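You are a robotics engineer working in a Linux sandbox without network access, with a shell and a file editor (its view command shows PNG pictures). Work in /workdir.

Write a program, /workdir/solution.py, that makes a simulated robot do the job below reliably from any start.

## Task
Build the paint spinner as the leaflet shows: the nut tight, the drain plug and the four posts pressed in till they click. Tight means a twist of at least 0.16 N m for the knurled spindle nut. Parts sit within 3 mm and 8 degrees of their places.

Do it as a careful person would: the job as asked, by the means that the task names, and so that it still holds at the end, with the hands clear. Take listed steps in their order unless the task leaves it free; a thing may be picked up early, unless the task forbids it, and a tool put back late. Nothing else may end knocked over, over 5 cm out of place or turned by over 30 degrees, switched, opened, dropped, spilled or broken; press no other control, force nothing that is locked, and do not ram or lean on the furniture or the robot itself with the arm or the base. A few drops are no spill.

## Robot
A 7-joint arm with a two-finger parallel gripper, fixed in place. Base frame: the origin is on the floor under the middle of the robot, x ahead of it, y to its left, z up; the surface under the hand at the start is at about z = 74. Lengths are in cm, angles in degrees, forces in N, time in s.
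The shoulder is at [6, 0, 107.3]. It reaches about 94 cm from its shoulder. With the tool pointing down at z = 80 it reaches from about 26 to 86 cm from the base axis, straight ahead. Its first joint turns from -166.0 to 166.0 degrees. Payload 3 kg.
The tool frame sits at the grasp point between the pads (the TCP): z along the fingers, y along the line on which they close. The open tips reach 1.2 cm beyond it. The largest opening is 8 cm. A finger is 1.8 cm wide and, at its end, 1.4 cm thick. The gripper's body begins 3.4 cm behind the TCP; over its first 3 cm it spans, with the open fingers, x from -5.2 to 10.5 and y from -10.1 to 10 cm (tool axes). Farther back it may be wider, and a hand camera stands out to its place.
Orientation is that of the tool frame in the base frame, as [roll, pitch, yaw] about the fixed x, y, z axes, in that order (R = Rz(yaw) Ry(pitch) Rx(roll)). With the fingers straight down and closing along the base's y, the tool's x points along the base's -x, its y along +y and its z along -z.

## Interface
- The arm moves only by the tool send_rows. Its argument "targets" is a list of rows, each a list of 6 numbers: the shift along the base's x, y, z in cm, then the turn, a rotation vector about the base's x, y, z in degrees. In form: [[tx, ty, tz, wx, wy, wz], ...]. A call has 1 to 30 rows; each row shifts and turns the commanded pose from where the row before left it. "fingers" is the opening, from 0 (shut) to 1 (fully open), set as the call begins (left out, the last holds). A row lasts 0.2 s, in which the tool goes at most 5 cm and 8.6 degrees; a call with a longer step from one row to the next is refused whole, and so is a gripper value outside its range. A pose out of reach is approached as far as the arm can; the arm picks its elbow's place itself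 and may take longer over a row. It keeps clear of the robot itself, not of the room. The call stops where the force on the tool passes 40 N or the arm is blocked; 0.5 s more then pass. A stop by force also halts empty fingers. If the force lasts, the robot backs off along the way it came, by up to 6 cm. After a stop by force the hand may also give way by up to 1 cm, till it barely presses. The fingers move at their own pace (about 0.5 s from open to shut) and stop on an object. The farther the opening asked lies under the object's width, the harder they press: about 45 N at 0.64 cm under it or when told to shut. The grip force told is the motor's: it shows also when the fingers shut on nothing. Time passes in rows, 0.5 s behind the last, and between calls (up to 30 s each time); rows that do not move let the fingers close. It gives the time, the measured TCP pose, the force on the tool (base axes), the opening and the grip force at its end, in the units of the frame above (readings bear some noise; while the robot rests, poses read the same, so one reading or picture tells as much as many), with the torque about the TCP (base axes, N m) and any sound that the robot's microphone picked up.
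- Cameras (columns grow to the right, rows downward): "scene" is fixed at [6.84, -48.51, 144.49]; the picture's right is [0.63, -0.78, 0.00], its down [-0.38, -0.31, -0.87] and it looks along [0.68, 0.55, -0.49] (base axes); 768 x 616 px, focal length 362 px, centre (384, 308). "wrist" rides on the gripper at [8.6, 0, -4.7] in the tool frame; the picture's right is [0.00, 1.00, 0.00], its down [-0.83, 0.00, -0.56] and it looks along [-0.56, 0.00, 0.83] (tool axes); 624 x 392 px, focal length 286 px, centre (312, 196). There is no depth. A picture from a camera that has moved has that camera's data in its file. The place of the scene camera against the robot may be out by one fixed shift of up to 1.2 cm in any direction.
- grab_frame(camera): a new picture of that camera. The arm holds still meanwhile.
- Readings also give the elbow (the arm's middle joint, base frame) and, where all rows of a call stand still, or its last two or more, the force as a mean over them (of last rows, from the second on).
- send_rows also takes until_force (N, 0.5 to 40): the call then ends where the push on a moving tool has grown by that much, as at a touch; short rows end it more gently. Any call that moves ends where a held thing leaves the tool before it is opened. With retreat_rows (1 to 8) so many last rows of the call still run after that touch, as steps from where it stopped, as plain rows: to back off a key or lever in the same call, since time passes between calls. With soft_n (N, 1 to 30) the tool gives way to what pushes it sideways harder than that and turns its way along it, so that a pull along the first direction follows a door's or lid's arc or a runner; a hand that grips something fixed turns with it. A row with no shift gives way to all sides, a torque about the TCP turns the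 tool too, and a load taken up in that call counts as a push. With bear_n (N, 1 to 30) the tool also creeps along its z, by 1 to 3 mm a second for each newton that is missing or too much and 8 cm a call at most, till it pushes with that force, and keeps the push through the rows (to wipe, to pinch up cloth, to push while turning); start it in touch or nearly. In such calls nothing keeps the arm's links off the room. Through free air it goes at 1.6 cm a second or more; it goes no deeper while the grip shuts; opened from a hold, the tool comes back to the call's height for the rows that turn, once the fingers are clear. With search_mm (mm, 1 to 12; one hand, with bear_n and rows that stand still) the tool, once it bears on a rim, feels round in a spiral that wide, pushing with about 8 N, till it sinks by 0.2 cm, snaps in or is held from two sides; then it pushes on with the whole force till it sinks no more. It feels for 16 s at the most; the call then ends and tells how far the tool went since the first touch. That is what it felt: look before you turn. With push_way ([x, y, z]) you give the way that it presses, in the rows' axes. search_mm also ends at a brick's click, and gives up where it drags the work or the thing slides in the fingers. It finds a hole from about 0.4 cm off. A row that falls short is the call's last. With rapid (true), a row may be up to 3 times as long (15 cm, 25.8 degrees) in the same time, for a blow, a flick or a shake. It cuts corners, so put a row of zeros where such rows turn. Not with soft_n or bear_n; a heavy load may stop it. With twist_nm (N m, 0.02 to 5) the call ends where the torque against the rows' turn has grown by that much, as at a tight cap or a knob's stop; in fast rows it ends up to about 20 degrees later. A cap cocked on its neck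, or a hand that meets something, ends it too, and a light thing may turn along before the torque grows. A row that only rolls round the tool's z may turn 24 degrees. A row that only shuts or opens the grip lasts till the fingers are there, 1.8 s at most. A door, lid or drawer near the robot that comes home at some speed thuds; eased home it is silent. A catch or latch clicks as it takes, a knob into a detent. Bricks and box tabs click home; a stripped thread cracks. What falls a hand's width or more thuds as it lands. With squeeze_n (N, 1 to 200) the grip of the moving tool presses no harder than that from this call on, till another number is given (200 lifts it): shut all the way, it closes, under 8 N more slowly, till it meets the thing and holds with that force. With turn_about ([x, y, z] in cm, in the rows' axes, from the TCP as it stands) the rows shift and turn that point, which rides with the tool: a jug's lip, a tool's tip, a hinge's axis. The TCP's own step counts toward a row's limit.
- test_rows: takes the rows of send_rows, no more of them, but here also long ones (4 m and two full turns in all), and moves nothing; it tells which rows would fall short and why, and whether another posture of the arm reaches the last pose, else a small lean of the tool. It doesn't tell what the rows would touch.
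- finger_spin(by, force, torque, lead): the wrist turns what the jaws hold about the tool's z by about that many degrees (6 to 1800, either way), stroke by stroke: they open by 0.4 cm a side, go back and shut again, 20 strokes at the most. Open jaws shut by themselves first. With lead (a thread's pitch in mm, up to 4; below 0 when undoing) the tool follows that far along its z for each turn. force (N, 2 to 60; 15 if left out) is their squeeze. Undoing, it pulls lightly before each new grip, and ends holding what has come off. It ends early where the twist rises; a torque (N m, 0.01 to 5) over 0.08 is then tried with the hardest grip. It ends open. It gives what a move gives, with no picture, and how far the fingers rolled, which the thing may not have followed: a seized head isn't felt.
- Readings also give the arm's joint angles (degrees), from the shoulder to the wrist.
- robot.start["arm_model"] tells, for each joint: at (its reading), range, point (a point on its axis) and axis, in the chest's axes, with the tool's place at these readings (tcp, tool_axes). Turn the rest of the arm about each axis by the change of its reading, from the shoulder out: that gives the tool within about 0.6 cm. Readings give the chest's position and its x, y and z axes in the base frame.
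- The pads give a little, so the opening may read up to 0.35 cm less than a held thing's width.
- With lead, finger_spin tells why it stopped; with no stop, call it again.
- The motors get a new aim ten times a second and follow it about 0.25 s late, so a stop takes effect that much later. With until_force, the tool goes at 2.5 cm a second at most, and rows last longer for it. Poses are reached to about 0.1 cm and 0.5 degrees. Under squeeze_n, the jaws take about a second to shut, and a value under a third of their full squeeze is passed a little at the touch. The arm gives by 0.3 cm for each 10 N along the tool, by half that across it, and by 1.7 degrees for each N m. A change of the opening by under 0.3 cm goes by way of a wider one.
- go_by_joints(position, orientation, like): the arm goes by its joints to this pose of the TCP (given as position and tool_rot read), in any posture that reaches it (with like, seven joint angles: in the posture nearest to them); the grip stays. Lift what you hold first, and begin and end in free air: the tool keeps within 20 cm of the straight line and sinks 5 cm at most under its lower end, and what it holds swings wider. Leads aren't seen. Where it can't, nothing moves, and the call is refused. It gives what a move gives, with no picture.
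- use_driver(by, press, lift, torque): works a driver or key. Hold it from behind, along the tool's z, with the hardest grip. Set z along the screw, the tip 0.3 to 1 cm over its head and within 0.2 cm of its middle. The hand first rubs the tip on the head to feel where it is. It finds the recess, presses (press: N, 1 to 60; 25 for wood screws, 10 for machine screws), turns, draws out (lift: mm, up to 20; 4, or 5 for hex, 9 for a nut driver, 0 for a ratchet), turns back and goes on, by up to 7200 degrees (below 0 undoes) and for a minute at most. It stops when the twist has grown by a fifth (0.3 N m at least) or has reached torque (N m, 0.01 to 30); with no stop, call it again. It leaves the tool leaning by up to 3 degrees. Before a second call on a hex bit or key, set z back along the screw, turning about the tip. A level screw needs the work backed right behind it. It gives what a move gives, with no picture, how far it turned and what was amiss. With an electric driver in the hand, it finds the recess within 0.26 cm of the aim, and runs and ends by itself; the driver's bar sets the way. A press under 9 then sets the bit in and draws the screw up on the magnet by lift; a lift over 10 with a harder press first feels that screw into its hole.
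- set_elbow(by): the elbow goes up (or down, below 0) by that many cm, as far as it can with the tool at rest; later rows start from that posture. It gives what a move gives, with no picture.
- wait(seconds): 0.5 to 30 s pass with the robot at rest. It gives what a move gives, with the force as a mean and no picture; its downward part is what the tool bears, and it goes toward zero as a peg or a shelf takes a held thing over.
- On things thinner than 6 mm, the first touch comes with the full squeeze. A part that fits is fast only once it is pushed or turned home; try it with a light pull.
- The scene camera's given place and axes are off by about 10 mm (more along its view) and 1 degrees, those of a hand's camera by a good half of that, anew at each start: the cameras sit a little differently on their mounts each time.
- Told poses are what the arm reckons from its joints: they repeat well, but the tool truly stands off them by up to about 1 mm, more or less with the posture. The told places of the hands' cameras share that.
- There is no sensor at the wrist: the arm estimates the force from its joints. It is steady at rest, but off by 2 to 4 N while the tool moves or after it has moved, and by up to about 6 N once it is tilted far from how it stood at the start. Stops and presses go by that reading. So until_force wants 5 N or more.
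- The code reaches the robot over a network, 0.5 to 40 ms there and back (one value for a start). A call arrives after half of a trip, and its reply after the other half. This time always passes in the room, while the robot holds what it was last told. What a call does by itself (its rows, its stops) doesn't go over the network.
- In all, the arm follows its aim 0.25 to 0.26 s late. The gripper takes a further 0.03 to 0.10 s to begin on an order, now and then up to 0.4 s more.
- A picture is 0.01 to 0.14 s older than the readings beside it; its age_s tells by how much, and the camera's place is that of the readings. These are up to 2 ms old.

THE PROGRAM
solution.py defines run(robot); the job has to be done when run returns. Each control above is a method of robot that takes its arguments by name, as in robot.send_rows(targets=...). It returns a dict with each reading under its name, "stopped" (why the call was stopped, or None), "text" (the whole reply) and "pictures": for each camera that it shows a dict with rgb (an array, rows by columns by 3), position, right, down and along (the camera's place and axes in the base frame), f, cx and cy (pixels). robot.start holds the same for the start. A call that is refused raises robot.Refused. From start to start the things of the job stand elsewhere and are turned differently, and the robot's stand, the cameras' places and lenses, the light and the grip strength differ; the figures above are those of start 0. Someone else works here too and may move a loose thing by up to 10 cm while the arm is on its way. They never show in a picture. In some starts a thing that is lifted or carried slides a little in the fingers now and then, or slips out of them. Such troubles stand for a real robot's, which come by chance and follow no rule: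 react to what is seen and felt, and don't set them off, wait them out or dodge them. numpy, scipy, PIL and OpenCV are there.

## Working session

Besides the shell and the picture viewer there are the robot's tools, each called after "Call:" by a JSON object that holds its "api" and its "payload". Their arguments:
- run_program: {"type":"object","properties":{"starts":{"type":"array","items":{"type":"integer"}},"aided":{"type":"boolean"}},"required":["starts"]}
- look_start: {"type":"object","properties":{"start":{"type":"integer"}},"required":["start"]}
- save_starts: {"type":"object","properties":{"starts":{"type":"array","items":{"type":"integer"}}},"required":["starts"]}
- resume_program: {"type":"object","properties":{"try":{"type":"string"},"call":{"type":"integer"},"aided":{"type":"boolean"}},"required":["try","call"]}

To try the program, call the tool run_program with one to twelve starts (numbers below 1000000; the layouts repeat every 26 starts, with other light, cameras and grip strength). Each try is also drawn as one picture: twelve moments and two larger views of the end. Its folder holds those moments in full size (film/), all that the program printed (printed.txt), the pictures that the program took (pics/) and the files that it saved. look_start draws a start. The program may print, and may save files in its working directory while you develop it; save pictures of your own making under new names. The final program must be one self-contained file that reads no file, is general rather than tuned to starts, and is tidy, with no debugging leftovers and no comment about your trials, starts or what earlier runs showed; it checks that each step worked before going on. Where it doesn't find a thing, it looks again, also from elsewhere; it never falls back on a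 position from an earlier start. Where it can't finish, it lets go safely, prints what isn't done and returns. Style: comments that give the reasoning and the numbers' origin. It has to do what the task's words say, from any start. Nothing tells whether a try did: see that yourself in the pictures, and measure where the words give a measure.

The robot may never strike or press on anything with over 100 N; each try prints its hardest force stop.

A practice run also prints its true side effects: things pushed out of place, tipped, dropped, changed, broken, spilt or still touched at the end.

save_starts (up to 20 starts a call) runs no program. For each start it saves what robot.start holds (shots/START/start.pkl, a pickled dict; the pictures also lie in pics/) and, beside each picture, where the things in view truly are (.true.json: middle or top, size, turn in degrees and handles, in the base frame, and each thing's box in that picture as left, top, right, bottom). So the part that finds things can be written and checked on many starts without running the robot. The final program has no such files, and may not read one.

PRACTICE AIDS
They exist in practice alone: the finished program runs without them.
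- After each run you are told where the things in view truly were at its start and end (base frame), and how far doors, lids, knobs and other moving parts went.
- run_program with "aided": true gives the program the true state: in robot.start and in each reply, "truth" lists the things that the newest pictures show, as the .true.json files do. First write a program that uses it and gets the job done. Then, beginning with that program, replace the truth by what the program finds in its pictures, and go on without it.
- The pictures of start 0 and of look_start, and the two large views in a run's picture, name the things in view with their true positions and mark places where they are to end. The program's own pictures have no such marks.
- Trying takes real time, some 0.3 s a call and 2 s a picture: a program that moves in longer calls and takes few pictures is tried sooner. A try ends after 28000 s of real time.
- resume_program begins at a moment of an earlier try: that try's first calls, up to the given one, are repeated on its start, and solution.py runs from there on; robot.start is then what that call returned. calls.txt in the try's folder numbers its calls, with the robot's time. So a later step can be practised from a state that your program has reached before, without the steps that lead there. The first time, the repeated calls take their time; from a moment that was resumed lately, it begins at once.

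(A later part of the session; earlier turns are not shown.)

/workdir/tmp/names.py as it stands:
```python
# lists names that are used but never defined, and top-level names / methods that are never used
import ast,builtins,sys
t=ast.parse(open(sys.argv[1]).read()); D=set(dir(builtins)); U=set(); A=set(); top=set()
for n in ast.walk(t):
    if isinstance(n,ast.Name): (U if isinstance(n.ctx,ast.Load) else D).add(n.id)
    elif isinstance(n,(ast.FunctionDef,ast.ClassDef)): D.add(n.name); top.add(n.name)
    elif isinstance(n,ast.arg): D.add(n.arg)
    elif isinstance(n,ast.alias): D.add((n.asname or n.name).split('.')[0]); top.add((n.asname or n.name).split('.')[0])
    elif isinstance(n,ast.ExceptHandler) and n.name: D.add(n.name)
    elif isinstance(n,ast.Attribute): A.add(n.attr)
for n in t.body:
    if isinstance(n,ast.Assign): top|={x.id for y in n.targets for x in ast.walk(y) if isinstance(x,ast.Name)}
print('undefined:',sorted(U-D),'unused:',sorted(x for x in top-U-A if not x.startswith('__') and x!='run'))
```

```bash
cd /workdir && cat src/b_shape.py src/c_parts.py src/e_find.py
```

```text
# ---------------------------------------------------------------- shapes

# The colours that pixels are sorted into, as bits; BARE is the table's.
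BARE, WOOD, GREY, BLACK, SLATE, BLUE, GREEN, RED, YELLOW, KNOWN = (1 << k for k in range(10))


class Shape:
    """A solid made of drums and blocks less its bores, with the edges that a picture shows.

    Its frame has z along the axis and the origin in the middle of the underside. It is looked for
    by its colour, and may show the other colours too.
    """

    def __init__(self, colour, others=0):
        self.colour, self.colours, self.spacing = colour, colour | others, 0.15
        self.solids, self.bores, self.walls = [], [], []
        self.points, self.tangents = np.zeros((0, 3)), np.zeros((0, 3))
        self.weights = np.zeros(0)

    def edge(self, points, tangents, weight):
        if weight:
            self.points = np.vstack([self.points, points])
            self.tangents = np.vstack([self.tangents, np.broadcast_to(tangents, points.shape)])
            self.weights = np.r_[self.weights, np.full(len(points), float(weight))]
        return self

    def circle(self, r, z, weight=1, at=(0, 0)):
        radial = ring(1, int(np.clip(2 * np.pi * r / self.spacing, 20, 120)))
        return self.edge(radial * r + [*at, z], np.cross(Z, radial), weight)

    def line(self, a, b, weight=1):
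        a, b = np.array(a, float), np.array(b, float)
        n = int(np.clip(length(b - a) / self.spacing, 4, 50))
        return self.edge(a + np.outer((np.arange(n) + 1) / (n + 1), b - a), unit(b - a), weight)

    def rectangle(self, half, z, weight=1):
        corners = [(half[0] * i, half[1] * j, z) for i, j in ((1, 1), (-1, 1), (-1, -1), (1, -1))]
        for k in range(4):
            self.line(corners[k - 1], corners[k], weight)
        return self

    def drum(self, r, z0, z1, low=0.5, top=1, wall=1, bevel=0.0):
        """A cylinder; low, top and wall say how much its rims and its outline count."""
        self.solids.append((r, z0, z1, (0, 0)))
        if wall:
            n = int(np.clip((z1 - z0) / self.spacing, 3, 30))
            self.walls.append((r, np.linspace(z0, z1, n + 2)[1:-1], wall))
        return self.circle(r - bevel, z0 + bevel, low).circle(r - bevel, z1 - bevel, top)

    def block(self, half, z0, z1, low=0.5, top=1, wall=1):
        self.solids.append((half, z0, z1, (0, 0)))
        for i, j in ((1, 1), (-1, 1), (-1, -1), (1, -1)):
            self.line((half[0] * i, half[1] * j, z0), (half[0] * i, half[1] * j, z1), wall)
        return self.rectangle(half, z0, low).rectangle(half, z1, top)

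    def bore(self, size, z0, z1, at=(0, 0), top=1, low=0.2):
        """A round or square hole through the solids given so far."""
        self.bores.append(((size, z0 - 0.01, z1 + 0.01, at), len(self.solids)))
        if np.isscalar(size):
            return self.circle(size, z1, top, at).circle(size, z0, low, at)
        return self.rectangle(size, z1, top).rectangle(size, z0, low)

    @staticmethod
    def prism_gap(prism, points):
        size, z0, z1, at = prism
        x, y, z = points[..., 0] - at[0], points[..., 1] - at[1], points[..., 2]
        if np.isscalar(size):
            side = np.sqrt(x * x + y * y) - size
        else:
            side = np.maximum(abs(x) - size[0], abs(y) - size[1])
        return side, np.maximum(z0 - z, z - z1)

    def gap(self, points):
        """About how far the points are from the solid; below 0 inside it."""
        best = np.full(points.shape[:-1], np.inf)
        for k, solid in enumerate(self.solids):
            gap = np.maximum(*self.prism_gap(solid, points))
            for bore, count in self.bores:
                if k < count:
                    gap = np.maximum(gap, -self.prism_gap(bore, points)[0])
            best = np.minimum(best, gap)
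        return best

    def height(self):
        return max(solid[2] for solid in self.solids)

    def radius(self):
        return max(np.linalg.norm(solid[0]) for solid in self.solids)

    def ball(self):
        return np.hypot(self.radius, self.height / 2)

    def corners(self):
        """For each solid, the points that span it."""
        rims = [ring(size, 24) if np.isscalar(size) else lattice((-1, 1), (-1, 1), [0]).reshape(4, 3) * [*size, 0]
                for size, *_ in self.solids]
        return [np.vstack([rim + Z * z0, rim + Z * z1]) for rim, (_, z0, z1, _) in zip(rims, self.solids)]

    def layer(self, inner, outer):
        """Up to 100 points, spread evenly, whose gap lies between the two."""
        reach = abs(np.vstack(self.corners)).max(0) + max(outer, 0)
        points = qmc.scale(qmc.Halton(3, scramble=False).random(4000), [*-reach[:2], -max(outer, 0)], reach)
        gap = self.gap(points)
        return points[(gap > inner) & (gap < outer)][:100]

    def body(self):
        return self.layer(-np.inf, -0.07)

    def halo(self):
        return self.layer(0.2 + self.ball / 20, 0.6 + self.ball / 10)

    def skin(self):
        """Points on the solids' upper and lower faces, closer together than a finger is thick."""
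        step, faces = max(0.9, self.ball / 10), []
        for corners in self.corners:
            for rim in np.split(corners, 2):
                half = rim.max(0)
                spans = [np.linspace(-h, h, int(2 * h / step) + 2) for h in half[:2]]
                faces.append(lattice(*spans, half[2:]).reshape(-1, 3))
        points = np.vstack([*faces, *self.corners, self.points[::2]])
        return points[self.gap(points) < 0.02]

    def hides(self, points, eye):
        """Which points the solid hides from the eye (all in the shape's frame)."""
        way = unit(eye - points)
        offset = Z * self.height / 2 - points
        along = np.sum(offset * way, -1)
        chord = np.sqrt(np.maximum(self.ball ** 2 - np.sum(offset ** 2, -1) + along ** 2, 0))
        enter, leave = np.maximum(along - chord, 0), np.minimum(along + chord, length(eye - points))
        hidden = leave > enter
        if hidden.any():
            share = np.linspace(0, 1, int(np.clip(self.ball * 12, 24, 90))) ** 1.5
            steps = enter[hidden, None] + (leave - enter)[hidden, None] * share
            probes = points[hidden, None] + way[hidden, None] * steps[..., None]
            hidden[hidden] = self.gap(probes.astype(np.float32)).min(1) < -0.07
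        return hidden

    def outline(self, eye):
        """The edge points that the eye sees, with their tangents and weights."""
        points, tangents, weights = [self.points], [self.tangents], [self.weights]
        for r, heights, weight in self.walls:
            if length(eye[:2]) > r * 1.2:
                spread = np.degrees(np.arccos(r / length(eye[:2])))
                for side in (-spread, spread):
                    points.append(toward(heading(eye) + side) * r + np.outer(heights, Z))
                    tangents.append(np.tile(Z, (len(heights), 1)))
                    weights.append(np.full(len(heights), float(wall_share(eye) * weight)))
        points, tangents, weights = np.vstack(points), np.vstack(tangents), np.hstack(weights)
        seen = ~self.hides(points, eye)
        return points[seen], tangents[seen], weights[seen]


def wall_share(eye):
    """A wall seen almost end on covers few pixels, and counts for less."""
    return min(1.0, 1.5 * length(eye[:2]) / length(eye))


# The parts' sizes were measured in close pictures.
TABLE = 74.0
ARM_HOLE = 8.0      # from an arm's middle to each post's hole
DRAIN_HOLE = 9.4    # from the bowl's middle to its drain
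BOWL_WALL = 11.85   # from the bowl's middle to that of its wall
BOWL_FLOOR = 0.45
HUB_FLANGE = 1.6
BORE = 0.52
PEGS = {"plug": 0.5, "red post": 0.7, "yellow post": 0.7}
REVERSIBLE = ("sleeve", "bearing", "washer", "nut", "red arm", "yellow arm")  # alike on both faces


def pin(colour, r, height, peg_r, peg):
    return Shape(colour).drum(r, peg, height, 1, bevel=0.04).drum(peg_r, 0, peg, 0.2, 0, 1.5)


def spinner_arm(colour):
    shape = Shape(colour).block((9.5, 1.4), 0, 0.8).bore((0.95, 0.95), 0, 0.8, low=1)
    for x in (-ARM_HOLE, ARM_HOLE):
        shape.bore(0.35, 0, 0.8, (x, 0), low=0)
    return shape


SHAPES = {
    "foot": Shape(SLATE, GREY).drum(7.95, 0.2, 1.88, 0.3, 1, 0).drum(1.5, 0, 6.0, 0, 0)
                              .drum(0.5, 6.0, 13.4, 0, 0).drum(0.4, 13.4, 14.9, 0, 0.5, bevel=0.05),
    # The two edges of the bowl's rim are easily mistaken for each other, so its tube counts most.
    "bowl": Shape(GREY).drum(12, 0.4, 5.03, top=0.4).bore(11.67, 0, 5.03, top=0.4, low=0)
                       .drum(11.8, 0, BOWL_FLOOR, 0, 0, 0).drum(2.0, BOWL_FLOOR, 4.03, 0, 0.3)
                       .bore(1.56, 0, 4.03, top=3, low=0),
    "drain": Shape(BLACK).drum(1.0, 0, BOWL_FLOOR, 0, 1, 0).circle(0.6, BOWL_FLOOR, 0.3),
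    "plug": pin(GREEN, 0.8, 2.7, 0.53, PEGS["plug"]),
    "sleeve": Shape(BLACK).drum(1.09, 0, 1.5).bore(BORE, 0, 1.5),
    "bearing": Shape(RED, GREY).drum(1.5, 0, 1, 0.3, 0.5).bore(BORE, 0, 1)
                               .circle(1.23, 1).circle(0.8, 1).circle(1.23, 0).circle(0.8, 0),
    "shield": Shape(BLUE).drum(2.7, 0, 0.8).drum(1.8, 0.8, 1.3, 0, 0.5, 0).bore(BORE, 0, 1.3),
    "hub": Shape(GREY, BLACK).drum(1.9, 0, HUB_FLANGE, 0.3).block((0.9, 0.9), HUB_FLANGE, 3.13)
                             .bore(BORE, 0, 3.13),
    "red arm": spinner_arm(RED),
    "yellow arm": spinner_arm(YELLOW),
    "washer": Shape(GREY).drum(1.4, 0, 0.2, 0, 1, 0).bore(0.54, 0, 0.2, low=0),
    "nut": Shape(YELLOW).drum(1.41, 0, 1.4, bevel=0.04).bore(0.4, 0, 1.4),
    "red post": pin(RED, 0.735, 4.1, 0.3, PEGS["red post"]),
    "yellow post": pin(YELLOW, 0.745, 3.3, 0.3, PEGS["yellow post"]),
    "rack": Shape(WOOD).block((12.9, 1.4), 0, 1.45, low=0.3),
    "rest": Shape(WOOD).block((5, 0.5), 0, 1.4, low=0.3),
    "block": Shape(WOOD).block((2.0, 0.5), 0, 1.2, low=0.3),
    "leaflet": Shape(GREY, KNOWN - 1).block((14.85, 21), 0, 0.3, low=0, wall=0),
}
# The rack is part of one wooden stand; these are its other pieces, in the rack's frame.
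STAND = [("rest", upright((-5.5, -9.3, 0), 90)), ("rest", upright((5.5, -9.3, 0), 90)),
         ("block", upright((-1.05, -26.0, 0)))]


class Thing:
    """Something of a known kind at a known pose."""

    def __init__(self, kind, pose=Pose()):
        self.kind, self.shape, self.pose = kind, SHAPES[kind], pose

    @property
    def centre(self):
        return self.pose.out(Z * self.shape.height / 2)

    @property
    def lowest(self):
        return self.pose.out(np.vstack(self.shape.corners))[:, 2].min()

    def put(self, centre, R):
        self.pose = Pose(centre - R[:, 2] * self.shape.height / 2, R)
        return self


def is_flat_washer(part):
    return part.kind == "washer" and abs(part.pose.axis[2]) > 0.985


# ---------------------------------------------------------------- finding things

STANDING, ANYHOW = (1, 1, 0, 0, 0, 10), (1, 1, 0.5, 10, 10, 10)  # spreads for fit
FOUND = 0.5  # support: things score 0.6 to 0.95 where they are, look-alikes and shadows under 0.4
GLIMPSED = 0.35  # will do for a thing at the very place where it is expected


class Scan:
    """Several views, read together: a thing has its colour at its place in all that show it."""

    def __init__(self, views, known):
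        self.views, self.known = views, list(known)
        self.colours = {view: view.unexplained(known) for view in views}

    def share(self, colours, points):
        """How far the views agree that the points have one of the colours; near views count more."""
        votes, voters = np.zeros((2, *points.shape[:-1]))
        for view in self.views:
            seen, at = view.shows(points)
            colour, weight = self.colours[view][at], seen / np.sum((points - view.camera.p) ** 2, -1)
            votes += weight * (colour & colours > 0)
            voters += weight * np.where(colour == KNOWN, 0.25, 1)
        return votes / (voters + 1e-4)

    def nearest(self, point):
        """The scan of just those few views that show the point best."""
        near, showing = copy.copy(self), [view for view in self.views if view.shows(point)[0]]
        near.views = sorted(showing, key=lambda view: length(view.camera.p - point))[:5]
        return near

    def spots(self, kind, area, allowed):
        """The likeliest places of the kind's colour on a level lattice, the best first."""
        shape, cell = SHAPES[kind], length(area[1, 0] - area[0, 0])
        share = np.zeros(allowed.shape, np.float32)
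        share[allowed] = self.share(shape.colour, area[allowed] + Z * np.clip(shape.height, 0.5, 1.2))
        blur = min(shape.radius * 0.6, 4) / cell
        share = ndimage.gaussian_filter(share, blur) - 0.7 * ndimage.gaussian_filter(share, 3 * blur)
        peaks = (share == ndimage.maximum_filter(share, int(3 * blur) | 1)) & (share > 0.03)
        return area[peaks][np.argsort(-share[peaks])]

    def guesses(self, kind, spot, turns):
        """For each turn, the thing where its body best covers its colour round the spot; best first."""
        shape = SHAPES[kind]
        cell = 0.2 + shape.ball / 80
        slack = int((0.7 + 0.4 * shape.ball) / cell)
        reach = slack + int((1.1 * shape.ball + 1.2) / cell)
        bodies = [Thing(kind).put(spot, R) for R in turns]
        for thing in bodies:
            # An arm may lie on its rests or on the table; between the two, the fit finds either.
            thing.pose.p[2] += spot[2] - thing.lowest + (0.9 if "arm" in kind and thing.pose.tilt < 1 else 0)
        cells = [np.round((thing.pose.out(np.vstack([shape.body, shape.halo])) - spot) / cell).astype(int)
                 for thing in bodies]
        span = np.arange(-reach, reach + 1)
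        volume = spot + cell * lattice(span, span, np.arange(max(c[:, 2].max() for c in cells) + 1))
        share = self.share(shape.colours, volume)
        shifts = square(slack, 1)
        worth = np.r_[np.full(len(shape.body), 1 / len(shape.body)), np.full(len(shape.halo), -1 / len(shape.halo))]
        merits = []
        for thing, own in zip(bodies, cells):
            x, y, z = np.moveaxis(own + shifts[:, None] + [reach, reach, 0], -1, 0)
            merit = (share[x, y, z] * (z >= 0)) @ worth
            thing.pose = thing.pose.shifted(cell * shifts[merit.argmax()])
            merits.append(merit.max())
        return [bodies[k] for k in np.argsort(merits)[::-1] if merits[k] > 0.15]

    def identify(self, kind, spot):
        """The thing of this kind at the spot, however it lies, with its support."""
        near, best = self.nearest(spot + Z), (0.0, None)
        for odd, turns in enumerate(lies(kind)):
            if not near.views or best[0] > 0.8 or not turns:
                break
            for thing in near.guesses(kind, spot, turns)[:8 if odd else 6 if kind == "hub" else 3]:
                best = max(best, near.judge(thing, odd), key=first)
        if kind in PEGS and best[1] and best[1].pose.tilt > 30:
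            # Only the small peg tells which way round a pin lies: try it end for end.
            ends = Pose(Z * (SHAPES[kind].height + PEGS[kind]), turn(X * 180))
            best = max(best, near.judge(Thing(kind, best[1].pose @ ends), True), key=first)
        return best

    def judge(self, thing, odd):
        """Fits the thing and scores it. An odd lie has more freedom to fit, and has to earn its place."""
        spread = ANYHOW if odd or "arm" in thing.kind else STANDING
        slide(thing, self.views, square(3.5 if thing.kind == "bowl" else 0.8, 0.13), self.known)
        fit([thing], self.views, spread, (10, 8, 5, 3, 2) if spread is ANYHOW and thing.shape.ball > 4 else (3, 3, 2), self.known)
        return support(thing, self.views, self.known) - 0.06 * odd, thing

    def find(self, kind, area, allowed):
        best = FOUND, None
        for spot in self.spots(kind, area, allowed)[:5]:
            best = max(best, self.identify(kind, spot), key=first)
            if best[0] > 0.7:
                break
        return best

    def table(self, area):
        """Which points of the lattice lie on the table top, a finger's width from its edge."""
        bare = ndimage.binary_opening(self.share(BARE, area) > 0.5, iterations=8)
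        patches = ndimage.label(bare)[0]
        largest = np.argwhere(patches == np.bincount(patches[bare], minlength=1).argmax())
        top = np.zeros(bare.shape, np.uint8)
        cv2.fillConvexPoly(top, cv2.convexHull(np.int32(largest[:, ::-1])), 1)
        return ndimage.binary_erosion(top, iterations=6)

    def leaflet(self, area, table):
        """The leaflet stands where the bare table ends in the longest straight line of white."""
        area, table = area[::3, ::3], table[::3, ::3]
        white, bare = (np.float32(self.share(colour, area) * table) for colour in (GREY, BARE))
        window = lattice(*[np.arange(-23, 24) * length(area[1, 0] - area[0, 0])] * 2, [0])[:, :, 0]
        merits = []
        for yaw in range(-90, 90, 3):
            behind, along, _ = np.moveaxis(window @ turn(Z * yaw), -1, 0)
            bands = [np.float32((abs(behind - offset) < 1.5) & (abs(along) < 21)) for offset in (1.5, -1.5)]
            merits.append(np.prod([cv2.filter2D(a, -1, b / b.sum()) for a, b in zip((white, bare), bands)], 0))
        k, i, j = np.unravel_index(np.argmax(merits), np.shape(merits))
        R = turn(Z * (3 * k - 90)) @ turn(-Y * 60)  # it leans back by 30 degrees
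        sheet = Thing("leaflet").put(area[i, j] + R[:, 0] * 14.85, R)
        fit([sheet], self.views, (2, 2, 0.1, 2, 2, 5), (10, 6, 3))
        return sheet


def lies(kind):
    """The turns in which a thing usually stands, and those in which it may lie or lean."""
    oblong = not np.isscalar(SHAPES[kind].solids[0][0])
    usual = [turn(Z * yaw) for yaw in (range(0, 180, 5) if oblong else range(0, 90, 15) if kind == "hub" else [0])]
    if "arm" in kind:
        return usual, [R @ turn(X * roll) for R in usual for roll in (-35, 35, 90)]
    if oblong:
        return usual, []
    tilts = (10, 25) if kind == "bowl" else (35, 65, 90) if kind in REVERSIBLE else (35, 65, 90, 120)
    return usual, [turn(X * 180)] + [turn(Z * yaw) @ turn(Y * tilt) for yaw in range(0, 360, 30) for tilt in tilts]
```

```bash
cd /workdir && cat src/d_fit.py; cat tmp/mk.sh; cat tmp/ed.py; cat tmp/t3.py; cat tmp/data.py; ls runs/022_start1 runs/022_start1/film
```

```text
# ---------------------------------------------------------------- pictures

# The hand camera's told place in the tool frame; its axes are right, down and along.
MOUNT = Pose((8.58, 0, -4.71), np.array([(0, 1, 0), (-0.827, 0, -0.5622), (-0.5622, 0, 0.827)]).T)
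FAINT_EDGE, CLEAR_EDGE = 0.025, 0.10  # contrast of the pictures' grain, and of a plain edge


def tints(rgb):
    """Log of red over green, green over blue, and brightness: the light only adds to each."""
    red, green, blue = np.moveaxis(rgb + 2, -1, 0)
    return np.log(red / green), np.log(green / blue), np.log((red + green + blue) / 3)


class Lens:
    """How the camera sits off its told place, and how the table looks through it."""

    def __init__(self):
        self.values, self.offset, self.table_tint = np.zeros(6), Pose(), None

    def set(self, values):
        self.values, self.offset = values, Pose(values[:3], turn(values[3:]))

    def balance(self, views):
        """The table is the one large brown surface; the floor and the walls are much greyer."""
        warm, yellow, light = tints(np.array([view.smooth[::4, ::4] for view in views]))
        brown = (abs(warm - yellow) < 0.12) & (light > np.log(60))
        brown &= warm > np.percentile(warm[brown], 85) - 0.07
        self.table_tint = [np.median(tint[brown]) for tint in (warm, yellow, light)]


class View:
    """A picture and where it was taken from."""

    def __init__(self, picture, lens, opening):
        axes = np.array([picture[key] for key in ("right", "down", "along")], float).T
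        self.told = Pose(picture["position"], Rotation.from_matrix(axes).as_matrix())
        self.f, self.centre = picture["f"], np.array([picture["cx"], picture["cy"]]) - 0.5
        self.smooth = cv2.GaussianBlur(np.asarray(picture["rgb"], np.float32), (0, 0), 0.7)
        self.size = np.array(self.smooth.shape[1::-1])
        self.lens, self.opening = lens, opening
        self.mask_fingers()

    @property
    def camera(self):
        return self.told @ self.lens.offset

    def pixels(self, points):
        q = self.camera.into(points)
        return self.centre + self.f * q[..., :2] / np.maximum(q[..., 2:], 0.01)

    def mask(self, bodies):
        """The pixels covered by convex bodies, each given by its corners."""
        mask = np.zeros(self.smooth.shape[:2], np.uint8)
        for corners in bodies:
            corners = corners[self.camera.into(corners)[:, 2] > 1]
            if len(corners):
                hull = cv2.convexHull(np.round(self.pixels(corners)).astype(np.int32))
                cv2.fillConvexPoly(mask, hull, 1)
                cv2.polylines(mask, [hull], True, 1, 4)
        return mask > 0

    def mask_fingers(self):
        tool = self.told @ MOUNT.inverse()
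        finger = np.array([(x, self.opening / 2 + y, z) for x in (-1, 1)
                           for y, z in ((0, 1.15), (1.5, 1.15), (0, -3), (2.6, -3))])
        self.fingers = self.mask([tool.out(finger * [1, side, 1]) for side in (-1, 1)])

    def shows(self, points):
        """Which points lie in the picture and not behind a finger, and their rows and columns."""
        pixels = self.pixels(points)
        seen = np.all((pixels > 4) & (pixels < self.size - 5), -1)
        column, row = np.moveaxis((pixels * seen[..., None] + 0.5).astype(int), -1, 0)
        return seen & ~self.fingers[row, column], (row, column)

    def sees(self, points, screens):
        """Which points it shows with none of the screening things before them."""
        seen, eye = self.shows(points)[0], self.camera.p
        middle = points.mean(0) if len(points) else eye
        way, spread = unit(middle - eye), length(points - middle).max(initial=0)
        for screen in screens:
            if seen.any() and length(np.cross(screen.centre - eye, way)) < screen.shape.ball + spread:
                seen[seen] = ~screen.shape.hides(screen.pose.into(points[seen]), screen.pose.into(eye))
        return seen

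    def colours(self):
        """Each pixel's colour. The limits lie between the materials' measured tints, less the table's."""
        warm, yellow, light = (a - b for a, b in zip(tints(self.smooth), self.lens.table_tint))
        brown, plain = warm + yellow, abs(warm - yellow) < 0.22
        rules = {
            RED: (warm - yellow > 0.22) & (light > -1.5),
            YELLOW: (yellow > 0.45) & (warm > -0.3) & (light > -1.5),
            GREEN: (warm < -0.6) & (yellow > -0.1),
            BLUE: brown < -1.08,
            SLATE: (brown < -0.6) & plain,
            BLACK: (brown < -0.12) & (light < -0.5) | (light < -1.5),
            GREY: (brown < -0.22) & plain,
            WOOD: (yellow - warm > 0.07) & (brown > -0.1),
            BARE: plain,
        }
        return np.select(list(rules.values()), list(rules)).astype(np.uint16)

    def unexplained(self, things):
        """The colours, with those pixels marked KNOWN that the given things account for."""
        colours = self.colours.copy()
        for thing in things:
            covered = self.mask([thing.pose.out(corners) for corners in thing.shape.corners])
            colours[covered & (colours & thing.shape.colours > 0)] = KNOWN
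        return colours

    def slopes(self):
        """The products xx, xy and yy of the colours' slopes, in the measure of contrast."""
        x, y = (cv2.Sobel(self.smooth, -1, *order, scale=1.5 / 8) for order in ((1, 0), (0, 1)))
        level = cv2.blur(self.smooth.mean(2), (7, 7)) + 25
        return np.dstack([np.sum(a * b, 2) / level ** 2 for a, b in ((x, x), (x, y), (y, y))])

    def contrast(self, pixels, normals, offsets):
        """How sharply the colour changes across the normals, as a share of the brightness."""
        ahead, behind = (
            cv2.remap(self.smooth, np.float32(pixels[:, None] + normals[:, None] * (offsets + step)[:, None]),
                      None, cv2.INTER_LINEAR, borderMode=cv2.BORDER_REPLICATE) for step in (0.75, -0.75))
        return length(ahead - behind) / ((ahead + behind).mean((1, 2))[:, None] / 2 + 25)

    def outline(self, thing, screens):
        """The thing's visible edge points (own frame), their pixels, normals and weights."""
        points, tangents, weights = thing.shape.outline(thing.pose.into(self.camera.p))
        seen = self.sees(thing.pose.out(points), screens)
        points, tangents, weights = points[seen], tangents[seen], weights[seen]
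        pixels = self.pixels(thing.pose.out(points))
        along = unit(self.pixels(thing.pose.out(points + 0.01 * tangents)) - pixels)
        return points, pixels, along[:, ::-1] * [1, -1], weights

    def match(self, thing, reach, screens):
        """Pairs the thing's edge points with the picture's edges within reach (pixels)."""
        points, pixels, normals, weights = self.outline(thing, screens)
        if not len(points):
            return Match(points, pixels, normals, weights, weights)
        offsets = np.arange(-reach - 0.5, reach + 0.6, 0.5)
        c = self.contrast(pixels, normals, offsets)
        left, mid, right = c[:, :-2], c[:, 1:-1], c[:, 2:]
        clear = np.clip((mid - FAINT_EDGE) / (CLEAR_EDGE - FAINT_EDGE), 0, 1) * (mid >= left) * (mid > right)
        merit = clear * (1 + mid) * np.exp(-(offsets[1:-1] / reach) ** 2)
        row, best = np.arange(len(points)), merit.argmax(1)
        left, mid, right = left[row, best], mid[row, best], right[row, best]
        fine = np.clip(0.25 * (right - left) / np.maximum(2 * mid - left - right, 1e-6), -0.25, 0.25)
        found = pixels + normals * (offsets[best + 1] + fine)[:, None]
        return Match(points, found, normals, weights, clear[row, best])

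    def match_patch(self, thing, *_):
        """Pairs the bounds of the thing's main body with those of the largest patch of its colour.

        That is rough, but right however far off the thing or the lens is thought to be.
        """
        patch = cv2.morphologyEx(np.uint8(self.colours == thing.shape.colour), cv2.MORPH_OPEN, np.ones((5, 5)))
        contours = cv2.findContours(patch, cv2.RETR_EXTERNAL, cv2.CHAIN_APPROX_SIMPLE)[0]
        border = max(contours, key=cv2.contourArea, default=np.zeros((1, 1, 2), int))[:, 0]
        corners, normals = thing.shape.corners[0], ring(1, 24)[:, :2]
        points = corners[(self.pixels(thing.pose.out(corners)) @ normals.T).argmax(0)]
        found = border[(border @ normals.T).argmax(0)]
        return Match(points, found, normals, np.ones(24), np.all((found > 2) & (found < self.size - 3), 1))


# ---------------------------------------------------------------- fitting shapes to pictures

Match = collections.namedtuple("Match", "points found normals weights clear")


def misses(view, thing, match):
    return np.sum((view.pixels(thing.pose.out(match.points)) - match.found) * match.normals, 1)


def solve(residuals, weights, start, spread, scale):
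    """Robust Gauss-Newton. The values are drawn to 0 with the given standard deviations."""
    values, free = np.array(start, float), np.flatnonzero(spread)
    prior, r = np.diag(1 / spread[free] ** 2), residuals(values)
    J = np.array([(residuals(values + 1e-3 * np.eye(len(values))[k]) - r) / 1e-3 for k in free])
    for _ in range(4):
        w = weights / (1 + (r / scale) ** 2) ** 2
        values[free] -= np.linalg.solve((J * w) @ J.T + prior, (J * w) @ r + prior @ values[free])
        r = residuals(values)
    return values


def fit(things, views, spread, reaches, screens=(), lens_spread=0, pivot=None, pair=View.match):
    """Moves the things, and the lens if it has any spread, till their edges lie on the pictures'.

    spread says how far a thing may be off along and about the axes; 0 holds it fast. Given a pivot
    (a frame), the things move as one, about that. Edges are paired anew for each of the reaches.
    """
    lens, pivots = views[0].lens, [pivot or Pose(thing.centre) for thing in things]
    before = [frame.inverse() @ thing.pose for frame, thing in zip(pivots, things)]
    spreads = np.r_[np.full(6, lens_spread), np.tile(spread, 1 if pivot else len(things))]
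    values = np.r_[lens.values, np.zeros(len(spreads) - 6)]

    def residuals(values):
        lens.set(values[:6])
        moves = itertools.cycle(values[6:].reshape(-1, 2, 3))
        for thing, frame, pose, (shift, twist) in zip(things, pivots, before, moves):
            thing.pose = frame @ Pose(shift, turn(twist)) @ pose
        return np.concatenate([misses(*sight) for sight in sights])

    for reach in reaches:
        sights = [(view, thing, pair(view, thing, reach, without(screens, thing)))
                  for view in views for thing in things]
        sights = [sight for sight in sights if sight[2].clear.any()]
        if sights:
            weights = np.concatenate([match.weights * match.clear for _, _, match in sights])
            values = solve(residuals, weights, values, spreads, 0.3 + reach / 3)


def slide(thing, views, shifts, screens):
    """Shifts the thing by that one of the shifts which lays most of its edges on the pictures'."""
    merit = np.zeros(len(shifts))
    for view in views:
        outline = view.outline(thing, without(screens, thing))
        points, _, normals, weights = (a[::len(a) // 80 + 1] for a in outline)
        seen, at = view.shows(thing.pose.out(points) + shifts[:, None])
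        products = normals[:, [0, 0, 1]] * normals[:, [0, 1, 1]] * [1, 2, 1]
        slopes = view.slopes[at]
        # An edge that runs across the expected one counts for nothing.
        across = 2 * np.einsum("spk,pk->sp", slopes, products) - slopes[..., 0] - slopes[..., 2]
        merit += (seen * np.minimum(np.sqrt(np.maximum(across, 0)), 2 * CLEAR_EDGE)) @ weights
    if merit.any():
        thing.pose = thing.pose.shifted(shifts[merit.argmax()])


def square(reach, step):
    """Level shifts up to the reach."""
    span = np.arange(-int(reach / step), int(reach / step) + 1) * step
    return lattice(span, span, [0]).reshape(-1, 3)


def edge_support(thing, views, screens):
    """The share of the thing's visible edges that the pictures have within about a pixel."""
    found = total = 0.0
    for view in views:
        match = view.match(thing, 2, without(screens, thing))
        found += np.sum(match.weights * match.clear * np.exp(-(misses(view, thing, match) / 1.3) ** 4))
        total += match.weights.sum()
    return found / (total + 3)


def colour_support(thing, views, screens):
    """How far the thing's visible body has its colours, and how much of it is visible."""
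    points, right = thing.pose.out(thing.shape.body), []
    for view in views:
        seen = points[view.sees(points, without(screens, thing))]
        right.extend(view.colours[view.shows(seen)[1]] & thing.shape.colours > 0)
    enough = 0.35 if thing.shape.colours & GREY else 0.7  # steel walls mirror the table
    return min(1, sum(right) / (len(right) + 1) / enough), len(right) / len(points)


def support(thing, views, screens):
    return edge_support(thing, views, screens) * colour_support(thing, views, screens)[0]


cd /workdir; cat src/*.py > tmp/clean.py; python tmp/names.py tmp/clean.py; cat src/*.py tmp/debug.py > solution.py; python -c "import solution"; rm -rf __pycache__; date
import glob
def sub(a,b,n=1):
    fs=[f for f in sorted(glob.glob('/workdir/src/*.py'))+['/workdir/tmp/debug.py'] if a in open(f).read()]
    assert len(fs)==1,(fs,a)
    s=open(fs[0]).read(); assert n==0 or s.count(a)==n,(s.count(a),a); open(fs[0],'w').write(s.replace(a,b))
def between(a,z,b):
    fs=[f for f in sorted(glob.glob('/workdir/src/*.py')) if a in open(f).read()]
    assert len(fs)==1,(fs,a)
    s=open(fs[0]).read(); i=s.index(a); j=s.index(z,i+1) if z else len(s); open(fs[0],'w').write(s[:i]+b+s[j:])
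exec(open('tmp/data.py').read())
r=[r for r in records('020_start0','confirm')][0]
part=min(r.loose,key=lambda t:length(t.centre-[87.6,33.9,76]))
ob=Obstacles(r.fixtures+r.built,r.lens)
print(part.centre,range_of(part.centre),'leaflet gap',r.fixtures[0].pose.into(part.centre))
rows=[]
for cost,tool,grip,w,_ in grips(part):
    s=strain(tool)
    if s==np.inf: continue
    arm=posture(tool); g=[]
    for boxes,frame,rr in((HAND,tool,.5),(CAMERA,tool@MOUNT,0),(WRIST,arm.wrist,3),(FOREARM_BOXES,arm.forearm,3)):
        g.append(min(box_gap(boxes,frame.into(ob.points),rr),box_bottom(boxes,frame)-TABLE))
    rows.append((ob.room(tool,w+.9,w),cost,s,angle_between(tool.axis,-Z),wrap(heading(tool.axis)-bearing_of(tool.p)),tool.R[2,0],*g,*arm.joints[[1,3,4,5,6]]))
rows.sort(key=lambda x:-x[0]); print(len(rows)); print(np.array(rows[:12]).round(1))
P=plan(part,functools.partial(resting,part.kind,np.array([58.2,6.6,74])),ob); print(P.cost)
import glob,json,pickle,time,sys,os
for _f in sorted(glob.glob('/workdir/src/*.py')): exec(compile(open(_f).read(),_f,'exec'))
exec(open('/workdir/tmp/dev.py').read())
np.set_printoptions(precision=2,suppress=True,linewidth=200)
KIND={'splash bowl':'bowl','spacer sleeve':'sleeve','ball bearing':'bearing','paint shield':'shield','spinner hub':'hub','wide washer':'washer','red spinner arm':'red arm','yellow spinner arm':'yellow arm','drain plug':'plug','red canvas post':'red post','yellow canvas post':'yellow post','knurled spindle nut':'nut','cast spinner foot':'foot','leaflet':'leaflet'}
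def picture(f):
    j=json.load(open(f[:-4]+'.json')); j['rgb']=cv2.imread(f)[...,::-1].copy(); return j
def load_run(d):
    L=json.load(open(d+'/log.json')); fs=sorted(glob.glob(d+'/pics/*_wrist.png'))[1:]
    assert len(fs)==len(L),(len(fs),len(L))
    lens=Lens(); views=[]; T={}
    for l,f in zip(L,fs):
        v=View(picture(f),lens,l['opening']); v.tag=l['tag']; v.truth=l['truth']; views.append(v)
        for t in l['truth']:
            T.setdefault((t['name'],tuple(np.round(t['centre'][:2])) if 'post' in t['name'] else 0),t)
    T=[dict(t,kind=KIND[t['name']]) for t in T.values()]
    return views,lens,T
RUNS=sorted(glob.glob('/workdir/runs/016_start*'),key=lambda d:int(d.split('start')[1]))
PAL={0:(255,0,255),BARE:(60,80,110),WOOD:(150,200,255),GREY:(200,200,200),BLACK:(0,0,0),SLATE:(130,90,50),BLUE:(255,80,0),GREEN:(0,200,0),RED:(0,0,255),YELLOW:(0,255,255),KNOWN:(90,130,90)}
def labels(c):
    im=np.zeros((*c.shape,3),np.uint8)
    for k,v in PAL.items(): im[c==k]=v
    return im
def crop(v,p,half,size=200,lab=False,things=()):
    im=labels(v.colours) if lab else cv2.cvtColor(np.uint8(255*(v.smooth/255)**.75),cv2.COLOR_RGB2BGR)
    p=np.array(p,float); c=v.pixels(p); s=size/2/(half*v.f/v.camera.into(p)[2]); M=np.array([[-s,0,size/2+s*c[0]],[0,-s,size/2+s*c[1]]])
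    im=cv2.warpAffine(im,M,(size,size),flags=cv2.INTER_NEAREST if lab else cv2.INTER_CUBIC)
    for t in things:
        for q in v.outline(t,without(things,t))[1]@M[:,:2].T+M[:,2]: cv2.circle(im,tuple(int(x) for x in np.round(q)),0,(0,255,0),-1)
    return im
def load_det(n):
    d=[r for r in RUNS if r.endswith('start%d'%n)][0]; views,lens,T=load_run(d)
    val,lens.table_tint,th=pickle.load(open('tmp/det_%d.pkl'%n,'rb')); lens.set(val)
    for v in views: v.mask_fingers()
    return views,lens,T,[Thing(k,Pose(p,R)) for k,p,R in th]
class Rec: pass
def records(d,tag=None,ns=None):
    d=glob.glob('/workdir/runs/'+d)[0] if not d.startswith('/') else d
    fs=sorted(glob.glob(d+'/pics/*_wrist.png'),key=lambda f:int(os.path.basename(f).split('_')[0])); R=pickle.load(open(d+'/rec.pkl','rb'))
    for r,f in zip(R,fs[-len(R):]):
        if tag and tag not in r['tags'] or ns and r['n'] not in ns: continue
        o=Rec(); o.__dict__.update(r); o.dir=d; lens=Lens(); lens.set(r['lens']); lens.table_tint=r['tint']; o.lens=lens
        o.view=View(picture(f),lens,r['opening']); o.tool=Pose(*r['tool'])
        for k in ('fixtures','built','loose','missing'): setattr(o,k,[Thing(a,Pose(p,R)) for a,p,R in r[k]])
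        o.things=o.fixtures+o.built+o.loose
        if r['held']: o.grip=Pose(*r['grip']); o.held=Thing(r['held'],o.tool@o.grip.inverse())
        yield o
runs/022_start1:
calls.txt
film
film.png
io.txt
out.txt
pics
printed.txt
rec.pkl
solution.py
table.pkl

runs/022_start1/film:
00_0s.png
01_36s.png
02_72s.png
03_142s.png
04_200s.png
05_277s.png
06_384s.png
07_528s.png
08_791s.png
09_925s.png
10_1083s.png
11_1226s.png
```

```bash
cd /workdir && grep -n -i -E "setback|LOSE|PLAN|stop" runs/022_start1/out.txt | tail -40 | cut -c1-220; cat tmp/debug.py | head -120
```

```text
22: 145   ~ send_rows [36.43, 54.82, 78.75] F [-0.6, -0.1, 2.3] w 1.48 snap  stopped in row 3: it sank and bears again, or is held from two sides; the commanded pose is now the measured one
28: 170   ~ send_rows [43.09, 61.5, 86.62] F [-0.9, -0.2, 1.5] w 2.12   stopped in row 24: the force on the tool changed by as much as was asked; the commanded pose now lies on the row's line, as far along as the tool go
63: 303     ~ send_rows [66.27, 25.93, 75.45] F [-1.0, -1.2, 3.3] w 4.59   stopped in row 10: the force on the tool changed by as much as was asked; the commanded pose now lies on the row's line, as far along as the tool
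64: 310     LOSE pick washer true [66.3, 25.9, 74.1] err [-0.03 -0.09  0.  ] tilt 0/0
65: 310 !!! Setback: the fingers missed the washer.
71: 342     ~ send_rows [57.85, 28.15, 75.34] F [0.6, -0.8, -0.2] w 4.61   stopped in row 11: the force on the tool changed by as much as was asked; the commanded pose now lies on the row's line, as far along as the tool
79: 382   ~ send_rows [43.09, 61.44, 90.3] F [-0.4, 0.9, -0.9] w 2.75   stopped in row 7: the force on the tool changed by as much as was asked; the commanded pose now lies on the row's line, as far along as the tool got
80: 384   ~ send_rows [43.12, 61.56, 89.69] F [-0.3, -0.6, 1.9] w 2.75   stopped in row 5: the force on the tool changed by as much as was asked; the commanded pose now lies on the row's line, as far along as the tool go
98: 463   ~ send_rows [36.99, 66.53, 88.48] F [-1.9, 0.2, 3.2] w 1.4 snap  stopped in row 3: it sank and bears again, or is held from two sides; the commanded pose is now the measured one
104: 490   ~ send_rows [48.91, 55.71, 88.66] F [-0.7, -1.7, 7.0] w 1.42 snap  stopped in row 3: it sank and bears again, or is held from two sides; the commanded pose is now the measured one
108: 505     ~ send_rows [29.89, 63.87, 81.67] F [-0.3, -1.6, -0.2] w 3.29   stopped in row 6: the force on the tool changed by as much as was asked; the commanded pose now lies on the row's line, as far along as the too
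109: 505 !!! Setback: the hand did not get through (stopped in row 6: the force on the tool changed by as much as was asked; the commanded pose now lies on the row's line, as far along as the tool got).
113: 526     ~ send_rows [29.92, 63.82, 81.72] F [-0.1, -1.5, 1.3] w 3.29   stopped in row 6: the force on the tool changed by as much as was asked; the commanded pose now lies on the row's line, as far along as the tool
114: 526 !!! Setback: the hand did not get through (stopped in row 6: the force on the tool changed by as much as was asked; the commanded pose now lies on the row's line, as far along as the tool got).
118: 548     ~ send_rows [29.89, 63.86, 81.68] F [-0.6, -1.0, 0.6] w 3.26   stopped in row 6: the force on the tool changed by as much as was asked; the commanded pose now lies on the row's line, as far along as the tool
119: 548 !!! Setback: the hand did not get through (stopped in row 6: the force on the tool changed by as much as was asked; the commanded pose now lies on the row's line, as far along as the tool got).
123: 571     ~ send_rows [29.97, 63.8, 81.75] F [-1.0, -1.6, 3.6] w 3.28   stopped in row 6: the force on the tool changed by as much as was asked; the commanded pose now lies on the row's line, as far along as the tool 
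124: 571 !!! Setback: the hand did not get through (stopped in row 6: the force on the tool changed by as much as was asked; the commanded pose now lies on the row's line, as far along as the tool got).
128: 592     ~ send_rows [29.91, 63.87, 81.67] F [-1.6, 0.3, -0.4] w 3.31   stopped in row 6: the force on the tool changed by as much as was asked; the commanded pose now lies on the row's line, as far along as the tool
129: 592 !!! Setback: the hand did not get through (stopped in row 6: the force on the tool changed by as much as was asked; the commanded pose now lies on the row's line, as far along as the tool got).
133: 613     ~ send_rows [29.96, 63.83, 81.72] F [-1.4, 0.1, 0.5] w 3.28   stopped in row 6: the force on the tool changed by as much as was asked; the commanded pose now lies on the row's line, as far along as the tool 
134: 613 !!! Setback: the hand did not get through (stopped in row 6: the force on the tool changed by as much as was asked; the commanded pose now lies on the row's line, as far along as the tool got).
139: 645   ~ send_rows [48.96, 67.13, 88.68] F [-0.3, -0.3, 4.8] w 1.42 snap  stopped in row 3: it sank and bears again, or is held from two sides; the commanded pose is now the measured one
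145: 676   ~ send_rows [37.43, 55.79, 88.66] F [-0.3, -1.7, 5.8] w 1.4 snap  stopped in row 3: it sank and bears again, or is held from two sides; the commanded pose is now the measured one


# ======== development layer: logs only
import sys, pickle, time, traceback, builtins
np.set_printoptions(precision=2, suppress=True, linewidth=220)
_out = open('out.txt', 'w'); _calls = open('io.txt', 'w'); _rec = []; _S = dict(n=0, depth=0, truth={}, job=None, t0=time.process_time(), clock=0)
_KIND={'splash bowl':'bowl','spacer sleeve':'sleeve','ball bearing':'bearing','paint shield':'shield','spinner hub':'hub','wide washer':'washer','red spinner arm':'red arm','yellow spinner arm':'yellow arm','drain plug':'plug','red canvas post':'red post','yellow canvas post':'yellow post','knurled spindle nut':'nut','cast spinner foot':'foot','leaflet':'leaflet'}
def _log(*a): builtins.print('%4d'%_S['n']+'  '*_S['depth'], *a, file=_out, flush=True)
def print(*a): _log('!!!', *a)
def _vs(t):
    c=[q for q in _S['truth'].get(t.kind,[])]
    if not c: return f'{t.kind} {t.centre} tilt {t.pose.tilt:.0f}'
    q=min(c,key=lambda q:length(t.centre-q['centre']))
    y=f" yaw {wrap(t.pose.yaw-q['yaw'],90):.0f}" if 'arm' in t.kind or t.kind=='hub' else ''
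    return f"{t.kind} true {q['centre']} err {t.centre-q['centre']} tilt {t.pose.tilt:.0f}/{q['tilt']}{y}"
class _Spy:
    def __init__(s, r): s.r=r; s.start=r.start; s.Refused=r.Refused
    def __getattr__(s, name):
        def call(**k):
            try: o=getattr(s.r,name)(**k)
            except s.Refused as e:
                _log('REFUSED',name,str(e)[:150]); raise
            _S['n']+=1; _S['clock']=o.get('clock',_S['clock'])
            if name=='grab_frame':
                T={}
                for t in o.get('truth',[]): T.setdefault(_KIND.get(t['name']),[]).append(t)
                _S['truth'].update(T); _S['last']=T
                return o
            a={x:(np.round(np.sum(v,0),2).tolist(),len(v)) if x=='targets' else v for x,v in k.items() if x not in('like','position','orientation')}
            builtins.print(_S['n'],name[:6],a,'->',o['clock'],o['position'],o['tool_rot'],'F',o['force'],'T',o['torque'],'w',o['grip_width'],o['finger_force'],'j',np.round(o['joint angles']).astype(int).tolist(),o['stopped'] or '',o.get('heard',''),file=_calls,flush=True)
            if o['stopped'] or o.get('heard') or name=='finger_spin': _log('~',name,o['position'],'F',o['force'],'w',o['grip_width'],o.get('heard',''),o.get('fingers rolled',''),(o['stopped'] or '')[:150])
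            return o
        return call
def _wrap(cls,name,after=None):
    f=getattr(cls,name)
    def g(self,*a,**k):
        _log(name,*[x.kind if isinstance(x,Thing) else f'cost {x.cost:.1f} lean {angle_between(x.tool.axis,-Z):.0f}/{angle_between(x.grip.axis,-Z):.0f} play {x.opening-x.width:.1f} at {x.tool.p}' if isinstance(x,Plan) else x for x in a if isinstance(x,(Thing,Plan,str,int))]) if not after or name in('survey',) else 0
        _S['depth']+=1
        try: r=f(self,*a,**k)
        finally: _S['depth']-=1
        if after: after(self,r,*a)
        return r
    setattr(cls,name,g)
_look=Arm.look
def _look2(self):
    v=_look(self); j=_S['job']; f=sys._getframe(); tags=[]
    while f:
        if f.f_code.co_name not in('g','_look2','look','insist','build','run'): tags.append(f.f_code.co_name)
        f=f.f_back
    P=lambda p:None if p is None else (p.p,p.R)
    L=lambda ts:[(t.kind,*P(t.pose)) for t in ts]
    _rec.append(dict(n=_S['n'],tags=tags[:5],lens=self.lens.values,tint=self.lens.table_tint,opening=self.opening,tool=P(self.pose),truth=_S.get('last'),
        fixtures=L(j.fixtures),built=L(j.built),loose=L(without(j.loose,j.held)),missing=L(j.missing),held=j.held and j.held.kind,grip=P(j.grip),back=j.back))
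    return v
Arm.look=_look2
_support=support
def support(thing,views,screens):
    s=_support(thing,views,screens); name=sys._getframe(1).f_code.co_name
    if name not in('judge','<lambda>','<genexpr>','<listcomp>'): _log(name,'support %.2f'%s,_vs(thing))
    return s
for _n in ('pick','set_down','shift'): _wrap(Hands,_n)
for _n in ('mount','turn_bowl','tighten','make_room'): _wrap(Builder,_n)
_wrap(Bench,'seek')
_wrap(Bench,'inspect',lambda s,r,p:_log('inspected',_vs(p)))
_wrap(Bench,'lose',lambda s,r,p:sys._getframe(2).f_code.co_name in('sits','inspect') or _log('LOSE',sys._getframe(2).f_code.co_name,_vs(p)))
def _peek(cls,name):
    f=getattr(cls,name)
    def g(self,*a):
        if _S['truth']:
            self.arm.look()
            if self.held.kind in _S['last']: _log('grip: held',_vs(self.held))
        return f(self,*a)
    setattr(cls,name,g)
_peek(Builder,'lower'); _peek(Builder,'click_in'); _wrap(Hands,'move_foot',lambda s,r,p:_log('foot now',_vs(s.foot)))
def _sat(s,r,p): _log('sits' if r else '!!! SITS NOT',_vs(p),'| foot',s.foot.pose.p[:2],*[_vs(t).split('err')[-1] for t in s.built if 'arm' in t.kind and 'post' in p.kind])
_wrap(Builder,'sits',_sat)
def _surveyed(s,r,a):
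    _log('lens',s.arm.lens.values,'missing',[t.kind for t in s.missing],'cpu %.0f'%(time.process_time()-_S['t0']))
    for t in s.built+s.loose:
        c=_S['truth'].get(t.kind)
        if t.kind=='foot' or t.pose.tilt>2 or c and min(length(t.centre-q['centre']) for q in c)>.16: _log('  ',_vs(t))
_wrap(Bench,'survey',_surveyed)
_init=Bench.__init__
def _init2(self,robot): _S['job']=self; _init(self,robot)
Bench.__init__=_init2
_run=run
def run(robot):
    try: _run(_Spy(robot))
    except Exception: _log('!!! CRASH',traceback.format_exc())
    finally:
        pickle.dump(_rec,open('rec.pkl','wb')); pickle.dump(_S['job'].table,open('table.pkl','wb'))
        _log('END clock',_S['clock'],'cpu %.0f'%(time.process_time()-_S['t0']),'pictures',len(_rec))
```

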